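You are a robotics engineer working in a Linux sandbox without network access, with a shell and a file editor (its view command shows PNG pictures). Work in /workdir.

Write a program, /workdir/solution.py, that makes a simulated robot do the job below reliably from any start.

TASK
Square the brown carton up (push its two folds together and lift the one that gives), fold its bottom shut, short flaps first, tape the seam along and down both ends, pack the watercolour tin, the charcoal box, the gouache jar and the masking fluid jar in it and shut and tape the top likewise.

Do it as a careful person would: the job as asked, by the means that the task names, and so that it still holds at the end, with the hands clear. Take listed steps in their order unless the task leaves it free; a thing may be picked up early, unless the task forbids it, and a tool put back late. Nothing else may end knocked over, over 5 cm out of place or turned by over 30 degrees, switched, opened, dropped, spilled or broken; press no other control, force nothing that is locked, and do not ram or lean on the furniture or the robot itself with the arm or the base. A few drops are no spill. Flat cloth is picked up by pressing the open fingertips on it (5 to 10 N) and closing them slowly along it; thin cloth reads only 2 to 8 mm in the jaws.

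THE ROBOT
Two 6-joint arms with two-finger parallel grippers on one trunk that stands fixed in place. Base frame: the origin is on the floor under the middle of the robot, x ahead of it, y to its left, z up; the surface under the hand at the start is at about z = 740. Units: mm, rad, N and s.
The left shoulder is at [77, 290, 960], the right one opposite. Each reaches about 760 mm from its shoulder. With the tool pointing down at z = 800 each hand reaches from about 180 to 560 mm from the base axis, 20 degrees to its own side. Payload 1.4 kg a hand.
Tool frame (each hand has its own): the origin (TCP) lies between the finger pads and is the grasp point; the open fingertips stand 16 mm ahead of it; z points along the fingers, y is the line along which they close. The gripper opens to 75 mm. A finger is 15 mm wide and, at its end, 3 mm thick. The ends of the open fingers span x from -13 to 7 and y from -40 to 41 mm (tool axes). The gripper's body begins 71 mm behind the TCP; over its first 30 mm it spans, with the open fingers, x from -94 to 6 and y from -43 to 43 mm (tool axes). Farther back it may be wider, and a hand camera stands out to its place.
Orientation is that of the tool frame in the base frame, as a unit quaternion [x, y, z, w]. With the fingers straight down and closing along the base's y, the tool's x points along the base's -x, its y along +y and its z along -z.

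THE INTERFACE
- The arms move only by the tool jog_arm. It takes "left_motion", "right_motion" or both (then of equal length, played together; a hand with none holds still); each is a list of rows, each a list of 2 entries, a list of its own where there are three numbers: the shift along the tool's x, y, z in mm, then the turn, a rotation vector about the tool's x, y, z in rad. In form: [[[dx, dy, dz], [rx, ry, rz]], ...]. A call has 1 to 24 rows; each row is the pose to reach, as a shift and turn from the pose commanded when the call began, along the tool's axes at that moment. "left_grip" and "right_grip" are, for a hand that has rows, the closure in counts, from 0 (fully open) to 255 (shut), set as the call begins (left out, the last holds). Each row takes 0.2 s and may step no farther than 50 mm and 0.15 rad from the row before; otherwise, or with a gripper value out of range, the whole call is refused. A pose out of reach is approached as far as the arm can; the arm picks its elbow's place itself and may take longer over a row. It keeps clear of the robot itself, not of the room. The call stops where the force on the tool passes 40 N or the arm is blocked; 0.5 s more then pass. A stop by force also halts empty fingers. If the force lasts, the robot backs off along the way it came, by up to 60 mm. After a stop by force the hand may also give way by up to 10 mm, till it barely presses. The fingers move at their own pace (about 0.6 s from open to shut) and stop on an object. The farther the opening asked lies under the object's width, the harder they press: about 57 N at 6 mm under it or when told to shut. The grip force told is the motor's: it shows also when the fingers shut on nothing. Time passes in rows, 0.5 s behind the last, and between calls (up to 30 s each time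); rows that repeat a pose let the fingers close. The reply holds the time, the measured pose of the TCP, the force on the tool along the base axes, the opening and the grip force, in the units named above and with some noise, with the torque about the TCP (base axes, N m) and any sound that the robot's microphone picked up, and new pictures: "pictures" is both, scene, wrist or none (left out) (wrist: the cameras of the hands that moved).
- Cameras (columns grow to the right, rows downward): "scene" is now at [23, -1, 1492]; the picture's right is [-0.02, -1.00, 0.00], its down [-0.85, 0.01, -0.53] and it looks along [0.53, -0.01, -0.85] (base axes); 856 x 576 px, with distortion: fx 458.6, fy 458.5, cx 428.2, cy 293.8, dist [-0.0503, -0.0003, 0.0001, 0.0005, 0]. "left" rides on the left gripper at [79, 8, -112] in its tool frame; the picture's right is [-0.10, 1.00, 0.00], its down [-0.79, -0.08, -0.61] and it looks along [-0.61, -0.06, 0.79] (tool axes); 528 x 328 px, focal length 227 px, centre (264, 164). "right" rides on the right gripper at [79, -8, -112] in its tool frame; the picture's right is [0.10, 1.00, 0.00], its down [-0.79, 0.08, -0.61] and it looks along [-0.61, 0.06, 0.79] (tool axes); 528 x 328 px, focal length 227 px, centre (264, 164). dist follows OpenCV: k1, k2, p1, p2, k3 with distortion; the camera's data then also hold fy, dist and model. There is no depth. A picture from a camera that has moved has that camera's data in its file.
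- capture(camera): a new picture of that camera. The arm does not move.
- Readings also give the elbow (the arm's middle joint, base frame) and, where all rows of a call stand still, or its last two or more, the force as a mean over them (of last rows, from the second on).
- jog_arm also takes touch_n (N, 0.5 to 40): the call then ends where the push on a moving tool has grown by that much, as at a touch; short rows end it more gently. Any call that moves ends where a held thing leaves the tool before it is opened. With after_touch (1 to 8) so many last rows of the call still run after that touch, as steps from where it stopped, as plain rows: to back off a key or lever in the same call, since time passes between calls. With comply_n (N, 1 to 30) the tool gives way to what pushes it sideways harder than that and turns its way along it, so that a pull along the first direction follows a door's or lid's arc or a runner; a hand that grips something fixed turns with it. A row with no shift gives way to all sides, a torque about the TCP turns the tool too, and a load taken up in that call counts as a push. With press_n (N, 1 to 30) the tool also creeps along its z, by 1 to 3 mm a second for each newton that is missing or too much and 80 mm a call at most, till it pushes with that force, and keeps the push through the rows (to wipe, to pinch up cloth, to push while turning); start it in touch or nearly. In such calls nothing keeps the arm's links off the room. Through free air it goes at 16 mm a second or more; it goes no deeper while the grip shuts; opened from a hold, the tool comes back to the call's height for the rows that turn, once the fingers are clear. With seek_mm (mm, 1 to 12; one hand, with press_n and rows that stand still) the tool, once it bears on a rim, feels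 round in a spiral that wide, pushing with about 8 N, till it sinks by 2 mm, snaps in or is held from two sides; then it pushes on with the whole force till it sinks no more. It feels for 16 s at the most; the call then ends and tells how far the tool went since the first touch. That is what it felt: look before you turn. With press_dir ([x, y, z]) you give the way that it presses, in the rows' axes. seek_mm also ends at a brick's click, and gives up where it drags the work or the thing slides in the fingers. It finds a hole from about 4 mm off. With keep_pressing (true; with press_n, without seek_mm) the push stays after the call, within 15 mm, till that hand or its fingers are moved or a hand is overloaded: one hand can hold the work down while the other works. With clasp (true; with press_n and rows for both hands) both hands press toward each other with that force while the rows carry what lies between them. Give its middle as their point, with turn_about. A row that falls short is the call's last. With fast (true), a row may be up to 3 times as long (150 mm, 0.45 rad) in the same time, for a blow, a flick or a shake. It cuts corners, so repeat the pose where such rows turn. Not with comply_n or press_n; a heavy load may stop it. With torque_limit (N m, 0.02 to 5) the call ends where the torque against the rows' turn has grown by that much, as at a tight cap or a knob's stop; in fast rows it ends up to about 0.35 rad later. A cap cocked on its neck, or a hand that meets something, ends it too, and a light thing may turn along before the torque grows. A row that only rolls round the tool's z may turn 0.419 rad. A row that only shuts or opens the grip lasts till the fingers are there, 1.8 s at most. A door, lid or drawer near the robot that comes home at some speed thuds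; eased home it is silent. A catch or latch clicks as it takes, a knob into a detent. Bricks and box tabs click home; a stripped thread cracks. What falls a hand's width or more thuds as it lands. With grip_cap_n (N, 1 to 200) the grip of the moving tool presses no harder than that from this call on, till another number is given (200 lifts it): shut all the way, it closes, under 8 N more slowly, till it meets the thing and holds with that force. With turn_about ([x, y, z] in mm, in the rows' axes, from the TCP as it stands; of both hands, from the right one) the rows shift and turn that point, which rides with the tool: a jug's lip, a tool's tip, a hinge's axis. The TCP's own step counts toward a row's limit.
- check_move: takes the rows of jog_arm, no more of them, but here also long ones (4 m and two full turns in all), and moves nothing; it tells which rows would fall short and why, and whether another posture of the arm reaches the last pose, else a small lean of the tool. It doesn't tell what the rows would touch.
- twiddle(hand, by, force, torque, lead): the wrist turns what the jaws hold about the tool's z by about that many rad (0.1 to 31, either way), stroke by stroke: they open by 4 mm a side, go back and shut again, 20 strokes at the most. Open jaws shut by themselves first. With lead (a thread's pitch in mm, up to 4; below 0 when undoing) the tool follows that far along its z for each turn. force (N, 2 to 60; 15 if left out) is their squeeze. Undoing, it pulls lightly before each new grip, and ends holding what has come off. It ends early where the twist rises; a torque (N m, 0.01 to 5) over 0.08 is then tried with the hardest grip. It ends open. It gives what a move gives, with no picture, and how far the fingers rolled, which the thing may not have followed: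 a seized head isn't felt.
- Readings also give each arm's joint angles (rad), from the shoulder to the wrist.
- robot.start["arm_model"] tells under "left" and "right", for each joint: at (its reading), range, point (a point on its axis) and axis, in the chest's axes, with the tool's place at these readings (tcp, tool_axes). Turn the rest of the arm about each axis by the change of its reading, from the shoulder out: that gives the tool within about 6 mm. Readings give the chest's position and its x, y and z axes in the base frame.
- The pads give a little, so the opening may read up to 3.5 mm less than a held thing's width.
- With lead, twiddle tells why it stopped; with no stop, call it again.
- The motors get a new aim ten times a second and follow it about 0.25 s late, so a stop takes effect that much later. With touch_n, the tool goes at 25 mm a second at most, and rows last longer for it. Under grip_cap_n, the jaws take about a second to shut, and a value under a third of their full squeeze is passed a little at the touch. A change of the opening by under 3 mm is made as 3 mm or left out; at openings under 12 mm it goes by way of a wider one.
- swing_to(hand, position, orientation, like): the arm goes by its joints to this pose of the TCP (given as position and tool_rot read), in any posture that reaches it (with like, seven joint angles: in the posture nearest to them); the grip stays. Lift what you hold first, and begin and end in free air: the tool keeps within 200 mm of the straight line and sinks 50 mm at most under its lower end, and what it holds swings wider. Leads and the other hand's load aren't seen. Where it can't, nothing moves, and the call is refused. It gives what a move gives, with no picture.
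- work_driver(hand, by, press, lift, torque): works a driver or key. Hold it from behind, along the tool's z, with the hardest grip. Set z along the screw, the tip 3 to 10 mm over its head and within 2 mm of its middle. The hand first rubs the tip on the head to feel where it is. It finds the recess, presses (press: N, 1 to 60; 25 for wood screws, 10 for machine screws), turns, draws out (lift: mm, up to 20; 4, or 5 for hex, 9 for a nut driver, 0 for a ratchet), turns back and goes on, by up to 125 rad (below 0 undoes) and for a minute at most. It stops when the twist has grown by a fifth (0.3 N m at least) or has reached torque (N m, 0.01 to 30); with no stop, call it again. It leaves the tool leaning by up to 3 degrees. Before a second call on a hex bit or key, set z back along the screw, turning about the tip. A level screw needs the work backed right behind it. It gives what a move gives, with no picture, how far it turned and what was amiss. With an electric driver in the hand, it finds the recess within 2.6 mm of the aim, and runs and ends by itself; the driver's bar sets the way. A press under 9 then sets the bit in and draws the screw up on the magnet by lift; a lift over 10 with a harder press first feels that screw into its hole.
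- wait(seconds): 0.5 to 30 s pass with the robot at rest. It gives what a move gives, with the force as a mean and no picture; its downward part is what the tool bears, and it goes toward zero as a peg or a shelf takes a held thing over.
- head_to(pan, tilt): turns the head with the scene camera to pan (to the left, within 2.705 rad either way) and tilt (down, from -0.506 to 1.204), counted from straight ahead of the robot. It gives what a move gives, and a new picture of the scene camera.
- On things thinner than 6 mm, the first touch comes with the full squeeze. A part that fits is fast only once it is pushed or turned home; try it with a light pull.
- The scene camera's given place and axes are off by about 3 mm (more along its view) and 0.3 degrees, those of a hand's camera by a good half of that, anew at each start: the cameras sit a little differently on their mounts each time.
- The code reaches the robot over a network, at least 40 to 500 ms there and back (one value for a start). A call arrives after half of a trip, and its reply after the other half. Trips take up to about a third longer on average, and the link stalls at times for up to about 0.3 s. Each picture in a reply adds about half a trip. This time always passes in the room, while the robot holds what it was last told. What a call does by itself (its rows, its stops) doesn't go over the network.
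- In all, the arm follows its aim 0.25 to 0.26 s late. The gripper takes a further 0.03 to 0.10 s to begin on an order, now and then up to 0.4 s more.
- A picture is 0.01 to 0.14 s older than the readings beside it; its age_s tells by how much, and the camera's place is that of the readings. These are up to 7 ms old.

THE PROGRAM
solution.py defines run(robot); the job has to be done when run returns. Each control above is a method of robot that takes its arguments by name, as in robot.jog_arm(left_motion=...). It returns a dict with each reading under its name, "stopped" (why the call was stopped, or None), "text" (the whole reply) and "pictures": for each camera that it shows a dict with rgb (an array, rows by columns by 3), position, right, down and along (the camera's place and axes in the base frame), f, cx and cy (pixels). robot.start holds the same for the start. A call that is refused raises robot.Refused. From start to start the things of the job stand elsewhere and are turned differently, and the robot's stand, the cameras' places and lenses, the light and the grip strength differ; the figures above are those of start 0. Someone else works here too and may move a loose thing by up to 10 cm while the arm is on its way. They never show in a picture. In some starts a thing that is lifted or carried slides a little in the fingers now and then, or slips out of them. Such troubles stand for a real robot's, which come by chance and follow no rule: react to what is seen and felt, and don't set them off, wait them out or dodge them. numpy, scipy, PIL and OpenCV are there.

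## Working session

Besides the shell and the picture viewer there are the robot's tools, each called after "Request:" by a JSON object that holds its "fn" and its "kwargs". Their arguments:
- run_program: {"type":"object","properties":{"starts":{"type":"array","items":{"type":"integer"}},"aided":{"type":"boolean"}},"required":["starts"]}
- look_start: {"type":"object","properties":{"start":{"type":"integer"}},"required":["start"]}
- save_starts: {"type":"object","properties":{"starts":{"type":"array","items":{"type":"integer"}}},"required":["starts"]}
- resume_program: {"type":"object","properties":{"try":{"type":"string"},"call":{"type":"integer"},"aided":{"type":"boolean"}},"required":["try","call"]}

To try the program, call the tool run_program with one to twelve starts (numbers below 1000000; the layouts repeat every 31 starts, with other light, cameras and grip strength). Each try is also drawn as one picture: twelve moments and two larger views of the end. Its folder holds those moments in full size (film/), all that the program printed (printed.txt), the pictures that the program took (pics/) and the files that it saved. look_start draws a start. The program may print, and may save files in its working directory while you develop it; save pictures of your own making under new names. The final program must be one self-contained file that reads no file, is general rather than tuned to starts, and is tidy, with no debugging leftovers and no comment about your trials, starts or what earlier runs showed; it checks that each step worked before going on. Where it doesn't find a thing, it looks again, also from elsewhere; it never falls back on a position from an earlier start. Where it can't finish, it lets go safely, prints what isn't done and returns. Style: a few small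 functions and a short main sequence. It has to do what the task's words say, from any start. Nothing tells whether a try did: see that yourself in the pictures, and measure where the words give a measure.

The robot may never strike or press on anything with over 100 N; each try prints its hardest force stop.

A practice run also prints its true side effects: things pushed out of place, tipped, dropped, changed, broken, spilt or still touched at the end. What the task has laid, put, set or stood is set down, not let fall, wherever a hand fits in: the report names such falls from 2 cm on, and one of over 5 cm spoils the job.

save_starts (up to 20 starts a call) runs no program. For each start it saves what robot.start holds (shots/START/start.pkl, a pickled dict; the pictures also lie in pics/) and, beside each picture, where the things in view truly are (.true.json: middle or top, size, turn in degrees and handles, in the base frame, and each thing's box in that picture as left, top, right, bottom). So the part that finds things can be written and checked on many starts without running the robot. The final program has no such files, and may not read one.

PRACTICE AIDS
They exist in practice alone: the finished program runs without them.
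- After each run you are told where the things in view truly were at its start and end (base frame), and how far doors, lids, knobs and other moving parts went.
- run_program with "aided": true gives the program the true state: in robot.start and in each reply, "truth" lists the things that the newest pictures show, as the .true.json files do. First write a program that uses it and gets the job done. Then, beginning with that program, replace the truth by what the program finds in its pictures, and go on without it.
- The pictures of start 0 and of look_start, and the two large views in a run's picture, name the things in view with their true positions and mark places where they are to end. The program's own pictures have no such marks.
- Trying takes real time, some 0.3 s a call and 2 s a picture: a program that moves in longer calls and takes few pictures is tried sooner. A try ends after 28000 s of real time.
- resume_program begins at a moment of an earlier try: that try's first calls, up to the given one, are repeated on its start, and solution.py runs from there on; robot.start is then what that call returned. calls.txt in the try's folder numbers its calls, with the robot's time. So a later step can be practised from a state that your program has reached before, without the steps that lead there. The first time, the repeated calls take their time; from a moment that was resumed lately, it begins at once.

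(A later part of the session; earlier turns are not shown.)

```bash
cd /workdir; cat src/d_view.py src/e_things.py
```

```text
# ---------------------------------------------------------------- seeing

def camera_of(picture):
    T = shift(*picture["position"])
    T[:3, :3] = np.column_stack([picture["right"], picture["down"], picture["along"]])
    return T


class View:
    """A picture, with its camera's pose and its colours as seen against the table's."""

    def __init__(self, picture, camera, arms, bare, table_colours):
        self.lens = {key: picture[key] for key in ("f", "fy", "cx", "cy", "dist") if picture.get(key) is not None}
        self.camera = camera
        red, green, blue = np.moveaxis(np.log(cv2.GaussianBlur(np.float32(picture["rgb"]), (0, 0), 0.6) + 6), -1, 0)
        warm, greenish = red - blue, green - (red + blue) / 2
        self.hidden = np.zeros(warm.shape, np.uint8)
        for arm in arms:
            self.hide(*arm.balls(arm.q))
        if len(table_colours) < 6:
            pixels = self.project(bare)
            table_colours.append(self.sample(np.dstack([warm, greenish]), pixels)[self.visible(pixels)])
        table = np.vstack([*table_colours, [0, 0]])
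        tint = np.median(table[table[:, 0] <= np.percentile(table[:, 0], 35)], 0).astype(np.float32)
        warm, greenish, light = warm - tint[0], greenish - tint[1], (red + green + blue) / 3
        light = light - np.median(light)
        self.colours = {"card": np.clip((warm - 0.16) / 0.4, 0, 1) * (greenish > -0.12),
                        "warm": warm,
                        "not blue": np.clip(warm, -0.6, 0.1) / 0.8 + light / 2,
                        "blue": np.clip((-warm - 0.2) / 0.3, 0, 1),
                        "black": np.clip((-light - 0.4) / 0.5, 0, 1) * (np.abs(warm - 0.05) < 0.3),
                        "light": light / 0.9,
                        "paper": light / 0.6 + np.clip(warm, 0, 0.25) / 0.4,
                        "yellow": np.clip((greenish - 0.12) / 0.25, 0, 1),
                        "pink": np.clip((-greenish - 0.04) / 0.12, 0, 1) * (warm < 0.95),
                        "red": np.clip((-greenish - 0.05) / 0.3, 0, 1)}

    def project(self, points, camera=None):
        local = at(inv(self.camera if camera is None else camera), points)
        depth = np.maximum(local[..., 2], 10)
        x, y = np.clip(local[..., 0] / depth, -20, 20), np.clip(local[..., 1] / depth, -20, 20)
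        k1, k2, p1, p2, k3 = self.lens.get("dist", np.zeros(5))
        r = np.minimum(x * x + y * y, 2.5)
        gain = 1 + r * (k1 + r * (k2 + r * k3))
        x, y = x * gain + 2 * p1 * x * y + p2 * (r + 2 * x * x), y * gain + p1 * (r + 2 * y * y) + 2 * p2 * x * y
        f = self.lens["f"]
        return np.stack([self.lens["cx"] + f * x, self.lens["cy"] + self.lens.get("fy", f) * y], -1) - 0.5

    def hide(self, centres, radii):
        around = np.array([(cos(a), sin(a), 0) for a in range(0, 360, 30)])
        for centre, radius in zip(centres, radii):
            sight = centre - self.camera[:3, 3]
            if sight @ self.camera[:3, 2] > radius + 5:
                rim = centre + 1.1 * radius * at(pointing(sight, x=self.camera[:3, 0]), around)
                cv2.fillConvexPoly(self.hidden, cv2.convexHull(np.int32(self.project(rim))), 1)

    @staticmethod
    def sample(image, pixels):
        grid = np.float32(pixels).reshape(len(pixels), -1, 2)
        values = cv2.remap(image, grid, None, cv2.INTER_LINEAR, borderMode=cv2.BORDER_REPLICATE)
        return values.reshape(pixels.shape[:-1] + image.shape[2:])

    def visible(self, pixels):
        inside = ((pixels > 2) & (pixels < np.array(self.hidden.shape[::-1]) - 3)).all(-1)
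        return inside & (self.sample(self.hidden, pixels) == 0)

    def plan_view(self, colour, xs, ys, height):
        """The colour as it lies on a level plane (rows along x), and where that is in sight."""
        points = np.stack(np.broadcast_arrays(xs[:, None], ys[None], height), -1)
        pixels = self.project(points)
        return self.sample(self.colours[colour], pixels), self.visible(pixels)


def outline(view, camera, parts):
    """Places on the silhouette of convex parts: two corners' numbers, a share between them, the outward normal."""
    first, hulls, places = 0, [], []
    for part in parts:
        pixels = np.float32(view.project(part, camera))
        order = cv2.convexHull(pixels, returnPoints=False)[:, 0]
        along = np.roll(pixels[order], -1, 0) - pixels[order]
        lengths = np.linalg.norm(along, axis=1) + 1e-6
        normals = along[:, ::-1] * [1, -1] / lengths[:, None]
        hulls.append((normals, (normals * pixels[order]).sum(1)))
        for i, j, length, normal in zip(order, np.roll(order, -1), lengths, normals):
            count = int(min(length / 5 + (0.6 if len(part) > 8 else 0), 30))
            places += [(first + i, first + j, (k + 0.5) / count, *normal) for k in range(count)]
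        first += len(part)
    places = np.array(places).reshape(-1, 5)
    outside = view.project(points_at(parts, places), camera) + 1.5 * places[:, 3:]
    covered = np.any([(outside @ normals.T < offsets).all(1) for normals, offsets in hulls], 0)
    return places[~covered]


def points_at(parts, places):
    corners, share = np.vstack(parts), places[:, 2:3]
    return corners[places[:, 0].astype(int)] * (1 - share) + corners[places[:, 1].astype(int)] * share


def edges(view, camera, parts, colour, reach):
    """Seek the colour's edge near the silhouette. Gives the places in sight, the edge's pixels and where it shows."""
    places = outline(view, camera, parts)
    pixels = view.project(points_at(parts, places), camera)
    if len(places):
        seen = view.visible(pixels)
        places, pixels = places[seen], pixels[seen]
    if not len(places):
        return places, pixels, np.zeros(0, bool)
    offsets = np.arange(-reach - 2.5, reach + 2.6, 0.5)
    profile = view.sample(view.colours[colour], pixels[:, None] + offsets[:, None] * places[:, None, 3:])
    step = sum(profile[:, 5 - k:-5 - k] - profile[:, 5 + k:profile.shape[1] - 5 + k] for k in (2, 3, 4)) / 3
    offsets = offsets[5:-5]
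    best = (np.minimum(step, 1.5) - 0.3 * np.abs(offsets) / reach).argmax(1)
    weights = np.maximum(step, 0) ** 3 * (np.abs(offsets - offsets[best, None]) <= 2) + 1e-9
    found = pixels + ((weights * offsets).sum(1) / weights.sum(1))[:, None] * places[:, 3:]
    return places, found, (step[np.arange(len(best)), best] > 0.4) & view.visible(found)


def fit(scene, guess, spread, reaches, start=None):
    """Adjust numbers till silhouettes lie on their edges. scene(numbers) lists (view, camera, parts, colour).

    Gives the numbers and, for each entry of the scene, how many places match and how many are in sight."""
    guess, spread = np.array(guess, float), np.array(spread, float)
    numbers, free = np.array(guess if start is None else start), np.flatnonzero(spread)
    for reach in reaches:
        matches = [edges(*entry, reach) for entry in scene(numbers)]

        def misses(values):
            return [((view.project(points_at(parts, places[good]), camera) - found[good]) * places[good, 3:]).sum(1)
                    for (view, camera, parts, _), (places, found, good) in zip(scene(values), matches)]

        miss = np.concatenate(misses(numbers))
        slopes = np.array([np.concatenate(misses(numbers + 0.01 * spread[i] * (np.arange(len(guess)) == i))) - miss
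                           for i in free]).T / 0.01
        change = np.zeros(len(free))
        for scale in np.geomspace(reach, max(0.7, reach / 8), 6):
            weighted = slopes.T * 0.25 / (1 + ((miss + slopes @ change) / scale) ** 2)
            change = np.linalg.solve(weighted @ slopes + np.eye(len(free)),
                                     -weighted @ miss - (numbers - guess)[free] / spread[free])
        numbers[free] += change * spread[free]
    return numbers, [((np.abs(m) < 2).sum(), len(match[0])) for m, match in zip(misses(numbers), matches)]


def table_edges(view):
    """The x of the table's front edge and the y of its left edge."""
    def first_line(xs, ys, axis):
        maps = [view.plan_view(colour, xs, ys, TABLE)[0] for colour in ("light", "paper")]
        steps = sum(np.abs(np.take(m, range(3, m.shape[axis]), axis) - np.take(m, range(m.shape[axis] - 3), axis))
                    for m in maps)
        lines = np.percentile(steps, 35, axis=1 - axis)
        first = np.argmax(lines > 0.12 + 2 * np.median(lines[:20]))
        return (xs, ys)[axis][first + 2 + lines[first:first + 4].argmax()]

    front = first_line(np.arange(440, 130, -2.0), np.arange(-640, 90, 5.0), 0)
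    return front, first_line(np.arange(front + 20, front + 560, 5.0), np.arange(60, 480, 2.0), 1)


def clutter_edge(view, front, start):
    """The y, to the right of a start, at which the wooden things on the table begin."""
    ys = np.arange(start, start - 200, -4.0)
    wood = view.plan_view("card", np.arange(front + 60, front + 380, 4.0), ys, TABLE)[0] > 0.5
    return ys[np.argmax(np.r_[wood.mean(0)[:-1] > 0.12, True])]


def search(view, thing, yaws, low, high):
    """Slide and turn the thing's silhouette between two corners on the table; gives the best x, y and yaw."""
    eye, cell = view.camera[:3, 3], thing.blur / 2
    state = thing.state.copy()
    level = np.vstack(thing.parts(state))[:, 2].mean()
    stencils = []
    for state[2] in yaws:
        stencils.append([((eye + (p - eye) * ((level - eye[2]) / (p[:, 2:] - eye[2])))[:, :2] - state[:2]) / cell
                         for p in thing.parts(state)])
    half = int(min(max(np.abs(np.vstack(s)).max() for s in stencils), 200)) + 6
    xs, ys = (np.arange(a - half * cell, b + (half + 1) * cell, cell) for a, b in zip(low, high))
    image, seen = view.plan_view(thing.colour, xs, ys, level)
    filled = cv2.GaussianBlur(image * seen, (0, 0), 4) / (cv2.GaussianBlur(np.float32(seen), (0, 0), 4) + 1e-3)
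    image = np.where(seen, image, filled)
    best = []
    for yaw, polygons in zip(yaws, stencils):
        mask = np.zeros((2 * half + 1,) * 2, np.float32)
        for polygon in polygons:
            cv2.fillConvexPoly(mask, cv2.convexHull(np.int32((polygon[:, ::-1] + half) * 16)), 1, shift=4)
        mask -= cv2.GaussianBlur(mask, (0, 0), 2)
        score = cv2.matchTemplate(image, mask / np.abs(mask).sum(), cv2.TM_CCORR)
        i, j = np.unravel_index(score.argmax(), score.shape)
        best.append((score[i, j], xs[i + half], ys[j + half], yaw))
    return max(best)[1:]


# ---------------------------------------------------------------- the things on the table

def ring(x, y, z, radius):
    return np.array([(x + radius * cos(a), y + radius * sin(a), z) for a in range(0, 360, 20)])


def patch(xs, ys, z):
    return np.array([(x, y, z) for x in xs for y in ys], float)


class Thing:
    """Something on the table: its state begins with x, y and yaw; its marks are convex parts of one colour."""

    def __init__(self, name, colour, marks, blocks, period, blur):
        self.name, self.colour, self.marks, self.blocks = name, colour, marks, blocks
        self.period, self.blur = period, blur
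        self.state, self.level = np.array([450.0, -100, 0]), 0

    @property
    def spread(self):
        return 20, 20, 10 * bool(self.period)

    @property
    def frame(self):
        return up(spot(*self.state[:3]), self.level)

    def expect(self, frame):
        self.state = np.r_[frame[:2, 3], yaw_of(frame), self.state[3:]]

    def parts(self, state):
        return [at(up(spot(*state[:3]), self.level), mark) for mark in self.marks]

    def boxes(self):
        return [Box(self.frame, *block) for block in self.blocks]


def block(length, width, height):
    return (-length / 2, length / 2), (-width / 2, width / 2), (0, height)


class Item(Thing):
    """A thing to pack; its length lies along its x. Each of its stances, the proper one first, gives its size, the
    colour and the shape that it is known by, and its period, which an upright jar has none of."""

    def __init__(self, name, *stances):
        super().__init__(name, None, [], [], 0, 4)
        self.stances, self.weight, self.cap = stances, 0.8, 22
        self.lie(0)

    def lie(self, stance):
        (length, width, height), self.colour, mark, self.period = self.stances[stance]
        self.length, self.width, self.height, self.middle = length, width, height, (0, 0, height / 2)
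        self.marks, self.blocks = [mark], [block(length, width, height)]
        self.rim = patch(np.linspace(-length / 2, length / 2, 5), (-width / 2, width / 2), 5)
        self.bulk = [(x * (length - width) / 2, 0, height / 2, 0.6 * width) for x in (-1, 0, 1)]

    def ways_to_hold(self):
        """Where fingers may take it: the way they come from, the place along it, and a twist and a tilt."""
        if self.period:
            places, most = (0,) + (-20, 20, -38, 38) * (self.length > 90), 28 if self.width < 40 else 21
            return [(Rz(azimuth) @ shift(along), abs(along) / 40, twist, tilt) for azimuth in (0, 180)
                    for along in places for twist in (0, -14, 14, -most, most) for tilt in (0, -12, 12)]
        return [(Rz(azimuth), 0, 0, tilt) for azimuth in range(0, 360, 15) for tilt in (0, -12, 12)]


def flat_item(name, size, colour, label, label_colour):
    """A flat box with a label on top. It may also lie on its face or stand on its edge."""
    length, width, height = size
    return Item(name, (size, label_colour, patch(*block(*label, 0)[:2], height), 180),
                *((size, colour, Box(np.eye(4), *block(*size)).corners(), 180) for size in (size, (length, height, width))))


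def jar(name, width, colour):
    """A jar with a coloured lid. It may also lie on its side."""
    lid = np.vstack([ring(0, 0, z, 21.3) for z in (28.5, 42)])
    return Item(name, ((width, width, 42), colour, lid, 0),
                ((42, width, width), colour, at(shift(-21, 0, width / 2) @ Ry(90), lid), 360))


class Gun(Thing):
    """The tape gun. It lies on its side, with the handle toward its -x."""

    ROLLER = np.array([141.5, -50.5, 29])

    def __init__(self):
        handle = Box(np.eye(4), (-151, -24), (-27, -8.5), (11.5, 42.5))
        blocks = ((-20, 92), (-46, 64), (0, 58)), ((-153, -20), (-29, -6), (0, 46)), ((60, 155), (-64, -15), (0, 58))
        super().__init__("tape gun", "red", [ring(36.3, 9.3, 52.5, 36), handle.corners()], blocks, 360, 8)
        self.width, self.height, self.weight, self.middle, self.cap = 22.5, 39, 3.2, (20, 0, 29), 200
        self.bulk = [(36 + x, 9 + y, 29, 36) for x in (-20, 20) for y in (-20, 20)]
        self.bulk += [(125, -42, 29, 34), (-60, -17, 27, 20), (-135, -17, 27, 20)]

    def ways_to_hold(self):
        return [(shift(-72, -17.5), 0, 0, 0), (shift(-52, -17.5), 0.3, 0, 0)]


class Carton(Thing):
    """State: x, y, yaw and its shape. That is the angle between its walls; how far the flaps at its near or upper end
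    are folded in (the short ones at +y and -y, the long one at +x or on top, the other long one); and the quarter
    turns that it has been tipped: 0 it lies, 1 its bottom is up, 2 it lies taped, 3 it stands on its bottom."""

    LENGTH, WIDTH, FLAP, BOARD = 200, 140, 70, 3.6

    def __init__(self):
        super().__init__("carton", "card", [], [], 180, 10)
        self.state = np.array([450.0, -200, 0, 2, 0, 0, 0, 0, 0])

    def middle(self, state):
        """The height of the walls' middle."""
        return {1: 121, 3: 53}.get(state[8], self.WIDTH / 2 * sin(state[3]) + self.BOARD)

    @property
    def top(self):
        """A frame in the middle of the standing carton's upper end, as high as that is when shut."""
        return up(self.frame, self.middle(self.state) + 53)

    def panels(self, state):
        """Walls and flaps. Lying, the tube's axis is the carton's x; standing, its z."""
        side = self.WIDTH * np.array([-cos(state[3]), sin(state[3])])
        b = -(side + [self.LENGTH, 0]) / 2
        a, c, d = b + [self.LENGTH, 0], b + side, -b
        walls = (a, d, 47, state[4]), (c, b, 47, state[5]), (d, c, 51, state[6]), (b, a, 51, state[7])
        half, panels = self.BOARD / 2, []
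        for start, end, hinge, fold in walls:
            length = np.linalg.norm(end - start)
            wall = shift(0, *start) @ Rx(np.degrees(np.arctan2(*(end - start)[::-1]))) @ shift(z=-half)
            flap = (0, self.FLAP), (2, length - 2), (-half, half)
            panels += [(wall, (-hinge, hinge), (0, length), (-half, half)),
                       (wall @ shift(-hinge) @ Ry(180 + fold), *flap),
                       (wall @ shift(hinge) @ Ry(-90 * (state[8] > 1)), *flap)]
        frame = spot(*state[:3]) @ shift(z=self.middle(state)) @ Ry(state[8] % 2 * 90)
        return [Box(frame @ T, *extent) for T, *extent in panels]

    def parts(self, state):
        return [panel.corners() for panel in self.panels(state)]

    def boxes(self):
        return self.panels(self.state)


def the_things():
    things = (Carton(), Gun(), flat_item("watercolour tin", (115, 50, 22), "blue", (105, 39.5), "not blue"),
              flat_item("charcoal box", (110, 36, 26), "black", (100, 28.5), "light"),
              jar("gouache jar", 45, "yellow"), jar("masking fluid jar", 41, "pink"))
    return {thing.name: thing for thing in things}


ITEMS = "watercolour tin", "charcoal box", "gouache jar", "masking fluid jar"
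FLAT_ITEMS = ITEMS[:2]
```

```bash
cd /workdir; cat src/f_find.py src/g_items.py
```

```text
# ---------------------------------------------------------------- finding things

def match(views, thing, guess, spread):
    """Fit a thing to the views; gives its state and the share of its outline that matches."""
    state, counts = fit(lambda x: [(view, view.camera, thing.parts(x), thing.colour) for view in views],
                        guess, np.pad(spread, (0, len(guess) - len(spread))), (12, 8, 5, 3, 3))
    matched, seen = np.sum(counts, 0)
    whole = len(outline(views[0], views[0].camera, thing.parts(state)))
    return state, matched / max(seen, 0.4 * whole, 8)


def sight(rig, name, views, spread=None, reach=130, enough=0.62):
    """Update a thing from the views: where it should be, or else within reach of there. Tells how well it matches."""
    thing = rig.things[name]
    spread = thing.spread if spread is None else spread
    state, share = match(views, thing, thing.state, spread) if name in rig.known else (None, 0)
    low = np.maximum(thing.state[:2] - reach, (rig.front, -760))
    high = np.minimum(thing.state[:2] + reach, (rig.front + 470, rig.left_edge - 10))
    yaws = thing.state[2] + (np.arange(-thing.period / 2, thing.period / 2, 4) if thing.period else np.zeros(1))
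    for view in views:
        if share < 0.8 and reach:
            guess = np.r_[search(view, thing, yaws, low, high), thing.state[3:]]
            state, share = max((state, share), match(views, thing, guess, spread), key=lambda result: result[1])
    twins = [rig.things[other] for other in FLAT_ITEMS if name in FLAT_ITEMS and other != name
             and (other in rig.known or rig.things[other].level)]
    if share < enough or any(np.hypot(*(state[:2] - twin.state[:2])) < 25 for twin in twins):
        return 0
    thing.state = state
    rig.known.add(name)
    return share


def judge(rig, *shapes):
    """Find the carton, and tell which of the shapes fits it best; the first is the likeliest."""
    rig.stand_aside()
    carton, view, place, results = rig.carton, rig.look(), rig.carton.state[:3], []
    for shape in shapes:
        carton.state = np.r_[place, shape]
        share = sight(rig, "carton", [view], (20, 20, 10, 6 * (shape[0] > 10)), reach=250)
        results.append((share * (1 if results else 1.04), carton.state))
        spy(rig, "judge", (share, *carton.state))
    best = int(np.argmax([share for share, _ in results]))
    share, carton.state = results[best]
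    if not share:
        find(rig, "carton")
    return best


def find(rig, name, spread=None):
    """Look for a thing: from the head, then with the arms out of the way, then from the hands."""
    if not sight(rig, name, [rig.look()], spread):
        rig.stand_aside()
        if not sight(rig, name, [rig.look()], spread, reach=600):
            middle = np.r_[rig.things[name].state[:2], TABLE]
            for arm in rig.arms:
                for posture in outlooks(rig, arm, middle, 2):
                    rig.travel({arm: posture})
                    if sight(rig, name, [rig.look(arm)], spread, reach=300):
                        return rig.things[name]
                rig.travel({arm: ASIDE})
            rig.known -= {name} & set(ITEMS)
            raise Trouble(f"the {name} can't be found")
    return rig.things[name]


def approach(rig, name, choose, grips=None, spread=None):
    """Go to the poses that choose() gives first, and look from there; starts anew if the thing has moved."""
    thing = rig.things[name]
    for _ in range(4):
        choice = choose()
        before = thing.frame
        widths = grips if isinstance(grips, dict) else {arm: grips for arm in choice[0] if grips is not None}
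        rig.travel(choice[0], widths, hold=2)
        views = [rig.look(arm) for arm, goal in choice[0].items() if goal is not ASIDE] + [rig.look()]
        seen = sight(rig, name, views, spread, reach=0)
        if not seen:
            find(rig, name, spread)
        if near(before, thing.frame, 12, 0.15):
            if not seen:
                rig.travel(choice[0])
            return choice
        spy(rig, "moved", (name, apart(before, thing.frame)))
    raise Trouble(f"the {name} doesn't stay where it is seen")


def outlooks(rig, arm, middle, count):
    """Postures, as unlike as can be, in which the hand's camera looks at a point from its own side."""
    random, found = np.random.default_rng(1), []
    for distance in np.linspace(270, 720, 2500):
        way = heading(random.uniform(-110, 30) * arm.side, random.uniform(35, 88))
        eye = shift(*(middle - way * distance)) @ pointing(way, x=np.cross(UP, way))
        T = eye @ Rz(random.uniform(-100, 100)) @ Rx(-8) @ inv(arm.camera)
        if arm.slack(T) > 0.2 and 850 < T[2, 3] < 1080:
            found.append(arm.solve(T))
    found = np.array(found)
    centres, radii = arm.balls(found)
    own_side = (arm.side * (centres[..., 1] - np.clip(middle[1], -120, 0)) - radii).min(-1) > 15
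    found = found[own_side & (arm.clearance(found, rig.boxes()) > 45)][:90]
    chosen = list(found[:1])
    while 0 < len(chosen) < count:
        chosen.append(found[np.linalg.norm(found[:, None] - chosen, axis=2).min(1).argmax()])
    order = [arm.q]
    while chosen:
        order.append(chosen.pop(int(np.linalg.norm(chosen - order[-1], axis=1).argmin())))
    return order[1:]


def face_carton(view, carton):
    """Turn the flat carton's frame so that its +y points to the fold next to the slits in its upper side."""
    def brightness(y):
        strips = [[(x, y + dy, 11) for x in (-105, -90, -75, -60, 60, 75, 90, 105)] for dy in range(-8, 9)]
        return view.sample(view.colours["light"], view.project(at(carton.frame, strips))).mean(1).min()

    carton.state[2] = wrap(carton.state[2] + 180 * (brightness(-33) < brightness(33)))


def survey(rig):
    """Find the table, the leaflet that stands on it, and the things of the job."""
    rig.stand_aside()
    rig.call("head_to", pan=-0.08, tilt=1.0)
    view = rig.look()
    rig.front, rig.left_edge = table_edges(view)
    leaflet = Thing("leaflet", "paper", [np.vstack([patch([0], (-210, 210), 0), patch([150], (-210, 210), 265)])], [], 360, 10)
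    leaflet.state[:2] = rig.front + 400, -200
    sheet = spot(*search(view, leaflet, np.arange(-24, 25, 2), (rig.front + 300, -450), (rig.front + 520, 0)))
    rig.fixed.append(Box(sheet @ Ry(29.5), (-4, 200), (-215, 215), (-10, 310)))
    rig.back = at(sheet, patch([0], (-210, 210), 0))[:, 0].min()
    rig.gun.state[1] = -500
    for name in rig.things:
        if not sight(rig, name, [view], reach=450):
            find(rig, name)
    face_carton(view, rig.carton)
    clutter = clutter_edge(view, rig.front, rig.gun.state[1] - 135)
    rig.fixed.append(Box(np.eye(4), (rig.front + 85, 1200), (-1500, clutter + 15), (0, 930)))
    rig.work = spot(max(410, rig.front + 70), np.clip(rig.gun.state[1] + 420, -125, -40))
    return view


def calibrate(rig, head_view):
    """Fit the arms' joint offsets and the cameras' mounts to views of the things from many postures."""
    middle, shots = np.r_[rig.carton.state[:2], TABLE], []
    for postures in zip(*(outlooks(rig, arm, middle, 6) for arm in rig.arms)):
        rig.travel(dict(zip(rig.arms, postures)), hold=4)
        shots += [(rig.look(arm), arm, arm.q) for arm in rig.arms]
    things = list(rig.things.values())

    def nudge(x):
        return shift(*x[:3]) @ turn(x[3:])

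    def own(x, arm):
        return np.split(x[6:21] if arm is rig.left else x[21:36], (6, 9))

    def scene(x, count):
        cameras = [(head_view, head_view.camera @ nudge(x[:6]))]
        for view, arm, q in shots:
            offset, base, mount = own(x, arm)
            cameras.append((view, shift(*base) @ links(arm.side, q + offset)[-1] @ arm.camera @ nudge(mount)))
        parts = [thing.parts(np.r_[x[36 + 3 * i:39 + 3 * i], thing.state[3:]]) for i, thing in enumerate(things[:count])]
        return [(view, camera, p, thing.colour) for view, camera in cameras for p, thing in zip(parts, things)]

    arm_spread = [0.012, 0.012, 0.015, 0.04, 0.03, 0.05, 10, 4, 3] + [1.5] * 3 + [0.003] * 3
    guess = np.concatenate([np.zeros(36)] + [thing.state[:3] for thing in things])
    spread = np.concatenate([[3, 3, 4] + [0.005] * 3, arm_spread, arm_spread] + [thing.spread for thing in things])
    x, _ = fit(lambda x: scene(x, 1), guess, spread * (np.arange(len(guess)) < 39), (40, 28, 18, 10, 6))
    x, counts = fit(lambda x: scene(x, len(things)), guess, spread, (8, 5, 3, 3), x)
    matched, seen = np.sum(counts[::len(things)], 0)
    if matched < 0.8 * seen:
        raise Trouble("the views of the hands and the head don't agree")
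    rig.head = rig.head @ nudge(x[:6])
    for arm in rig.arms:
        arm.offset, base, mount = own(x, arm)
        arm.base, arm.camera = shift(*base), arm.camera @ nudge(mount)
        arm.goal = arm.frames(arm.want)[-1]
    rig.fixed[1].span[0, 1] = 165 + max(0, *(arm.base[0, 3] for arm in rig.arms))
    for i, thing in enumerate(things):
        thing.state[:3] = x[36 + 3 * i:39 + 3 * i]


# ---------------------------------------------------------------- picking and placing

PITCHES = -15, 0, 12, 24, 34, 42, 48, 52, 56, 60
HANDOVER = Box(spot(400, 0), (-99, 100), (-90, 70), (0, 99))


def lowest(arm, T, width):
    """How far the fingertips, and how far the rest of the hand, reach below the TCP."""
    tips = Box(T, (-13, 7), (-width / 2 - 3, width / 2 + 3), (15, 16))
    rest = [Box(T, (-62, 7), (-width / 2 - 25, width / 2 + 25), (-71, -58)), Box(T, (-94, 6), (-43, 43), (-88, -71)),
            Box(T, (77, 103), (8 * arm.side - 13, 8 * arm.side + 13), (-133, -107))]
    return T[2, 3] - tips.corners()[:, 2].min(), T[2, 3] - min(box.corners()[:, 2].min() for box in rest)


def grasps(arm, thing):
    """Ways to take a thing, the plainest first: their cost, and the tool's pose in the thing's frame as it shuts
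    and once it has shut."""
    found = []
    for (place, cost, twist, tilt), pitch in itertools.product(thing.ways_to_hold(), PITCHES):
        hand = Ry(-pitch) @ pointing(-UP, x=-X)
        turned = place @ Rz(twist) @ hand @ Rx(tilt)
        tips, rest = lowest(arm, turned, 75)
        height = max(tips + 4, rest + 5, thing.height - 14)
        if height - lowest(arm, turned, -thing.width)[0] < thing.height - 12:
            cost += abs(pitch) / 40 + abs(twist) / 12 + abs(tilt) / 10
            found.append((cost, up(turned, height), up(place @ hand, height)))
    return sorted(found, key=lambda way: way[0])


def hover(T, height=60):
    return up(T @ shift(z=-0.4 * height), 0.7 * height)


def room(rig, arm, T, name, width=75):
    """How far the open hand keeps from all but the named thing, at a pose and above it; negative if out of reach."""
    poses = T, hover(T)
    if min(map(arm.slack, poses)) < 0.07 or any(near(P, B, 30, 0.3) for B in arm.barred for P in poses):
        return -99
    width, arm.width = arm.width, width
    gap = arm.clearance(np.array([arm.solve(P) for P in poses]), rig.boxes(but=[name])[1:]).min()
    arm.width = width
    return gap


def free_places(rig, name, keep_off=()):
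    """Places for an item that are clear of all else and of the given boxes, with their cost: the near and roomy ones
    first, and those along the table's left edge where room has to be kept."""
    item = rig.things[name]
    places = np.mgrid[rig.front + 30:660:16, rig.left_edge - 30:-150:-12, -180:180:22.5].reshape(3, -1).T
    places = places[np.abs(places[:, 2]) < (135 if item.period else 91)]
    rims = np.array([at(spot(x, y, item.state[2] + yaw), item.rim) for x, y, yaw in places])
    gaps = [box.distance(rims).min(1) - 3 * (box in keep_off) for box in [*rig.boxes(but=[name])[1:], *keep_off]]
    margin = np.minimum(rims[..., 0] - rig.front, rig.left_edge - rims[..., 1]).min(1)
    cost = np.hypot(*(places[:, :2] - item.state[:2]).T) / 200 + np.abs(places[:, 2]) / 150
    cost += np.maximum(places[:, 0] - 520, 0) / 100 - np.interp(np.min(gaps, 0), (11, 22, 45), (0, 1.2, 2))
    cost += bool(keep_off) * (rig.left_edge - rims[..., 1].min(1)) / 80
    return [(cost[i], spot(*places[i, :2], item.state[2] + places[i, 2]))
            for i in np.argsort(cost) if margin[i] > 7 and min(gap[i] for gap in gaps) > 11]


def best_move(rig, name, places):
    """The hand, the grasp and the one of the places that make the plainest and roomiest move; None if there is none."""
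    item, best = rig.things[name], (np.inf, None)
    for arm in rig.arms:
        ways = [(cost - min(gap, 12) / 8, shut, held) for cost, shut, held in grasps(arm, item)
                if (gap := room(rig, arm, item.frame @ shut, name)) > -1]
        for cost, shut, held in sorted(ways, key=lambda way: way[0])[:60]:
            for price, place in places[:600]:
                if cost + price - 1.5 > best[0] - 0.1:
                    break
                gap = room(rig, arm, place @ held, name)
                if gap > -1 and cost + price - min(gap, 12) / 8 < best[0]:
                    best = cost + price - min(gap, 12) / 8, (arm, shut, held, place)
    return best[1]


def holds(arm):
    return abs(arm.width - arm.held.width + 1) < 6


def check_hold(arm):
    if not holds(arm):
        raise Trouble(f"the {arm.held.name} isn't in the fingers")


def pick(rig, arm, name, shut, held):
    """From above a thing: take a last look, go down, shut the fingers on it and lift it."""
    thing = rig.things[name]
    before = thing.frame
    rig.move({arm: hover(before @ shut, 32)}, settle=1)
    share = sight(rig, name, [rig.look(arm), rig.look()])
    spy(rig, "last look", (name, share, *apart(before, thing.frame)))
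    if not near(before, thing.frame, 14, 0.2):
        raise Trouble(f"the {name} has been moved")
    T = thing.frame @ shut
    rig.homes.setdefault(name, thing.frame)
    rig.move({arm: [hover(T, 28), T]}, step=10)
    if not near(arm.pose, T, 18, 0.12):
        arm.barred.append(T)
        raise Trouble(f"the fingers don't get round the {name}")
    rig.grip({arm: 0}, thing.cap)
    arm.held, arm.grasp = thing, held
    check_hold(arm)
    rig.known.discard(name)
    rig.move({arm: hover(T, 35)}, step=15)


def put(rig, arm, place):
    """Carry the held thing to a place on the table, set it down, and look how it lies."""
    thing, T = arm.held, place @ arm.grasp
    rig.travel({arm: hover(T, 35)}, settle=1)
    check_hold(arm)
    rig.move({arm: T}, step=10)
    arm.held = None
    thing.expect(place)
    rig.known.add(thing.name)
    rig.move({arm: up(T, -1.5)})
    rig.grip({arm: 75})
    rig.move({arm: hover(T)}, hold=2)
    share = sight(rig, thing.name, [rig.look(arm), rig.look()])
    spy(rig, "put look", (thing.name, share, *apart(place, thing.frame)))
    if not share:
        find(rig, thing.name)


def handy_places(rig, name):
    """Free places at which the left hand takes an item with ease."""
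    def cost(place):
        way = place[:2, 3] - (60, 300)
        askew = wrap(yaw_of(place) - np.degrees(np.arctan2(*way[::-1])), 180) if rig.things[name].period else 0
        return abs(askew) / 30 + abs(np.hypot(*way) - 440) / 60

    return sorted(((price + cost(place), place) for price, place in free_places(rig, name)), key=lambda entry: entry[0])


def move_thing(rig, name, places, relay=True):
    """Put a thing in one of the places that places() lists."""
    def choose():
        move = best_move(rig, name, places())
        if not move and relay and name in ITEMS:
            bring_near(rig, name)
            move = best_move(rig, name, places())
        if not move:
            raise Trouble(f"no hand can move the {name}")
        return {move[0]: hover(thing.frame @ move[1]), rig.other(move[0]): ASIDE}, *move

    thing = rig.things[name]
    _, arm, shut, held, place = approach(rig, name, choose, 75)
    pick(rig, arm, name, shut, held)
    put(rig, arm, place)


def items_in(rig, zone, margin):
    """The items that lie in a zone, from left to right."""
    items = [rig.things[name] for name in ITEMS if name in rig.known]
    return [item.name for item in sorted(items, key=lambda item: -item.state[1])
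            if min(box.distance(at(item.frame, item.rim)).min() for box in zone) < margin]


def bring_near(rig, name):
    """Carry an item to where it is easy to take; if need be, clear the way to it and turn it first."""
    def stuck():
        return not best_move(rig, name, handy_places(rig, name))

    x, y, _ = rig.things[name].state
    lane = Box(spot(x, y, np.degrees(np.arctan2(y - 300, x - 60))), (-200, 30), (-85, 85), (0, 99))
    for other in items_in(rig, [lane], 0):
        if other != name and stuck() and best_move(rig, other, free_places(rig, other, [lane, HANDOVER])):
            move_thing(rig, other, lambda: free_places(rig, other, [lane, HANDOVER]), relay=False)
    for _ in range(2):
        if stuck():
            shove(rig, name, (-44, 44), 11)
            rig.stand_aside()
            find(rig, name)
    move_thing(rig, name, lambda: handy_places(rig, name), relay=False)


def clear(rig, zone, margin):
    for _ in range(8):
        names = items_in(rig, zone, margin)
        if not names:
            return
        attempt(rig, move_thing, names[0], lambda: free_places(rig, names[0], zone))
    raise Trouble("the items can't be cleared out of the way")


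def touching(rig, arm, name, point, frames, rolls=(0,), width=75):
    """The tool's pose, in a thing's frame, for the fingertips to stay at a point of it all along its way;
    None if there is none."""
    halfway = frames[len(frames) // 2]
    x, y, _ = at(halfway, point)
    outward = np.degrees(np.arctan2(y - 300 * arm.side, x - 60)) - yaw_of(halfway)
    for pitch, swerve, roll in itertools.product((15, 25, 35, 43, 50, 56, 62), (0, -20, 20, -40, 40), rolls):
        T = shift(*point) @ Rz(outward + swerve) @ Ry(-pitch) @ lean(0, 0) @ Rz(roll) @ shift(3 if roll else -7, 0, -16)
        if T[2, 3] > lowest(arm, T, width)[1] + 4 and all(room(rig, arm, F @ T, name, width) > 0 for F in frames):
            return T
    return None


def drag(rig, name, poses, frames, force):
    """From above: set the fingertips down with this force, and slide a thing with them through the frames."""
    start = rig.things[name].frame
    rig.move({arm: up(start @ T, 3) for arm, T in poses.items()}, step=15, settle=1)
    rig.move({arm: start @ T for arm, T in poses.items()}, dict.fromkeys(poses, -force * UP), hold=2)
    rig.move({arm: [F @ T for F in frames] for arm, T in poses.items()}, step=14, angle=0.06, settle=1)
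    rig.relax({arm: hover(frames[-1] @ T) for arm, T in poses.items()})


def shove(rig, name, places, height):
    """Push on the side of a flat item, at one of the places along it: at an end to turn it, high up to lay it flat."""
    item = rig.things[name]
    hand = rig.left if item.state[1] > -60 else rig.right

    def choose():
        shoulder = at(inv(item.frame), (60, 300 * hand.side, 0))
        side = np.sign(shoulder[1])
        for along, length in itertools.product(sorted(places, key=lambda along: along * shoulder[0]), (72, 56)):
            frames = [item.frame @ shift(-along * way / 130, -side * way) for way in np.linspace(0, length, 7)]
            T = touching(rig, hand, name, (along, side * (item.width / 2 + 14), height), frames, (90, -90), 0)
            if T is not None:
                return {hand: hover(item.frame @ T), rig.other(hand): ASIDE}, {hand: T}, frames[:-1]
        raise Trouble(f"no hand gets at the {name}")

    if name not in FLAT_ITEMS:
        raise Trouble(f"no hand reaches the {name}")
    drag(rig, name, *approach(rig, name, choose, 0)[1:], 0)


def shows_in_carton(rig, name, level):
    """Look into the open carton with the right hand. If the item shows in it, it counts as packed, at this level."""
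    item, carton = rig.things[name], rig.carton
    rig.travel({rig.right: carton.frame @ shift(0, -35, 205) @ Rz(90) @ pointing(-UP, x=-X), rig.left: ASIDE}, hold=2)
    item.level = level
    rig.known.add(name)
    share = sight(rig, name, [rig.look(rig.right)], reach=110, enough=0.45)
    rig.known.discard(name)
    spy(rig, "packed", (share, at(inv(carton.frame), item.frame[:3, 3])))
    if not share or Box(carton.frame, *block(120, 180, 100)).distance(item.frame[:3, 3]) > 0:
        item.level = 0
    return item.level > 0


def seek(rig, name, odd):
    """Look for an item from the head and from a hand. Tells whether it lies in the odd stance, not the proper one."""
    def found(reach):
        for stance in 0, odd:
            item.lie(stance)
            rig.known.discard(name)
            share = sight(rig, name, views, reach=reach, enough=0.35 if stance else 0.62)
            spy(rig, "stance", (name, stance, share, item.state))
            if share:
                return stance
        item.lie(0)
        return None

    rig.stand_aside()
    item, views = rig.things[name], [rig.look()]
    found(300)
    hand = rig.left if item.state[1] > -120 else rig.right
    for posture in outlooks(rig, hand, np.r_[item.state[:2], TABLE], 2):
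        rig.travel({hand: posture}, hold=3)
        views.append(rig.look(hand))
    stance = found(150)
    if stance is None:
        raise Trouble(f"the {name} is lost")
    return stance == odd


def recover(rig, name):
    """Find an item that has slipped from the fingers, and lay it flat if it stands on its edge."""
    item = rig.things[name]
    if rig.carton.state[8] == 3 and apart(item.frame, rig.carton.frame)[0] < 220 and shows_in_carton(rig, name, 8):
        return
    if seek(rig, name, -1) and name in FLAT_ITEMS:
        shove(rig, name, (0, -25, 25), item.height - 7)
        seek(rig, name, 1)


def refresh(rig):
    """Look whether anything on the table has moved, and for whatever has slipped from the fingers."""
    view = rig.look()
    loose = [name for name in ("tape gun", *ITEMS) if not rig.things[name].level]
    for name in loose:
        if name in rig.known or name not in ITEMS:
            sight(rig, name, [view])
    for name in loose:
        if name not in rig.known and name in ITEMS:
            recover(rig, name)
```

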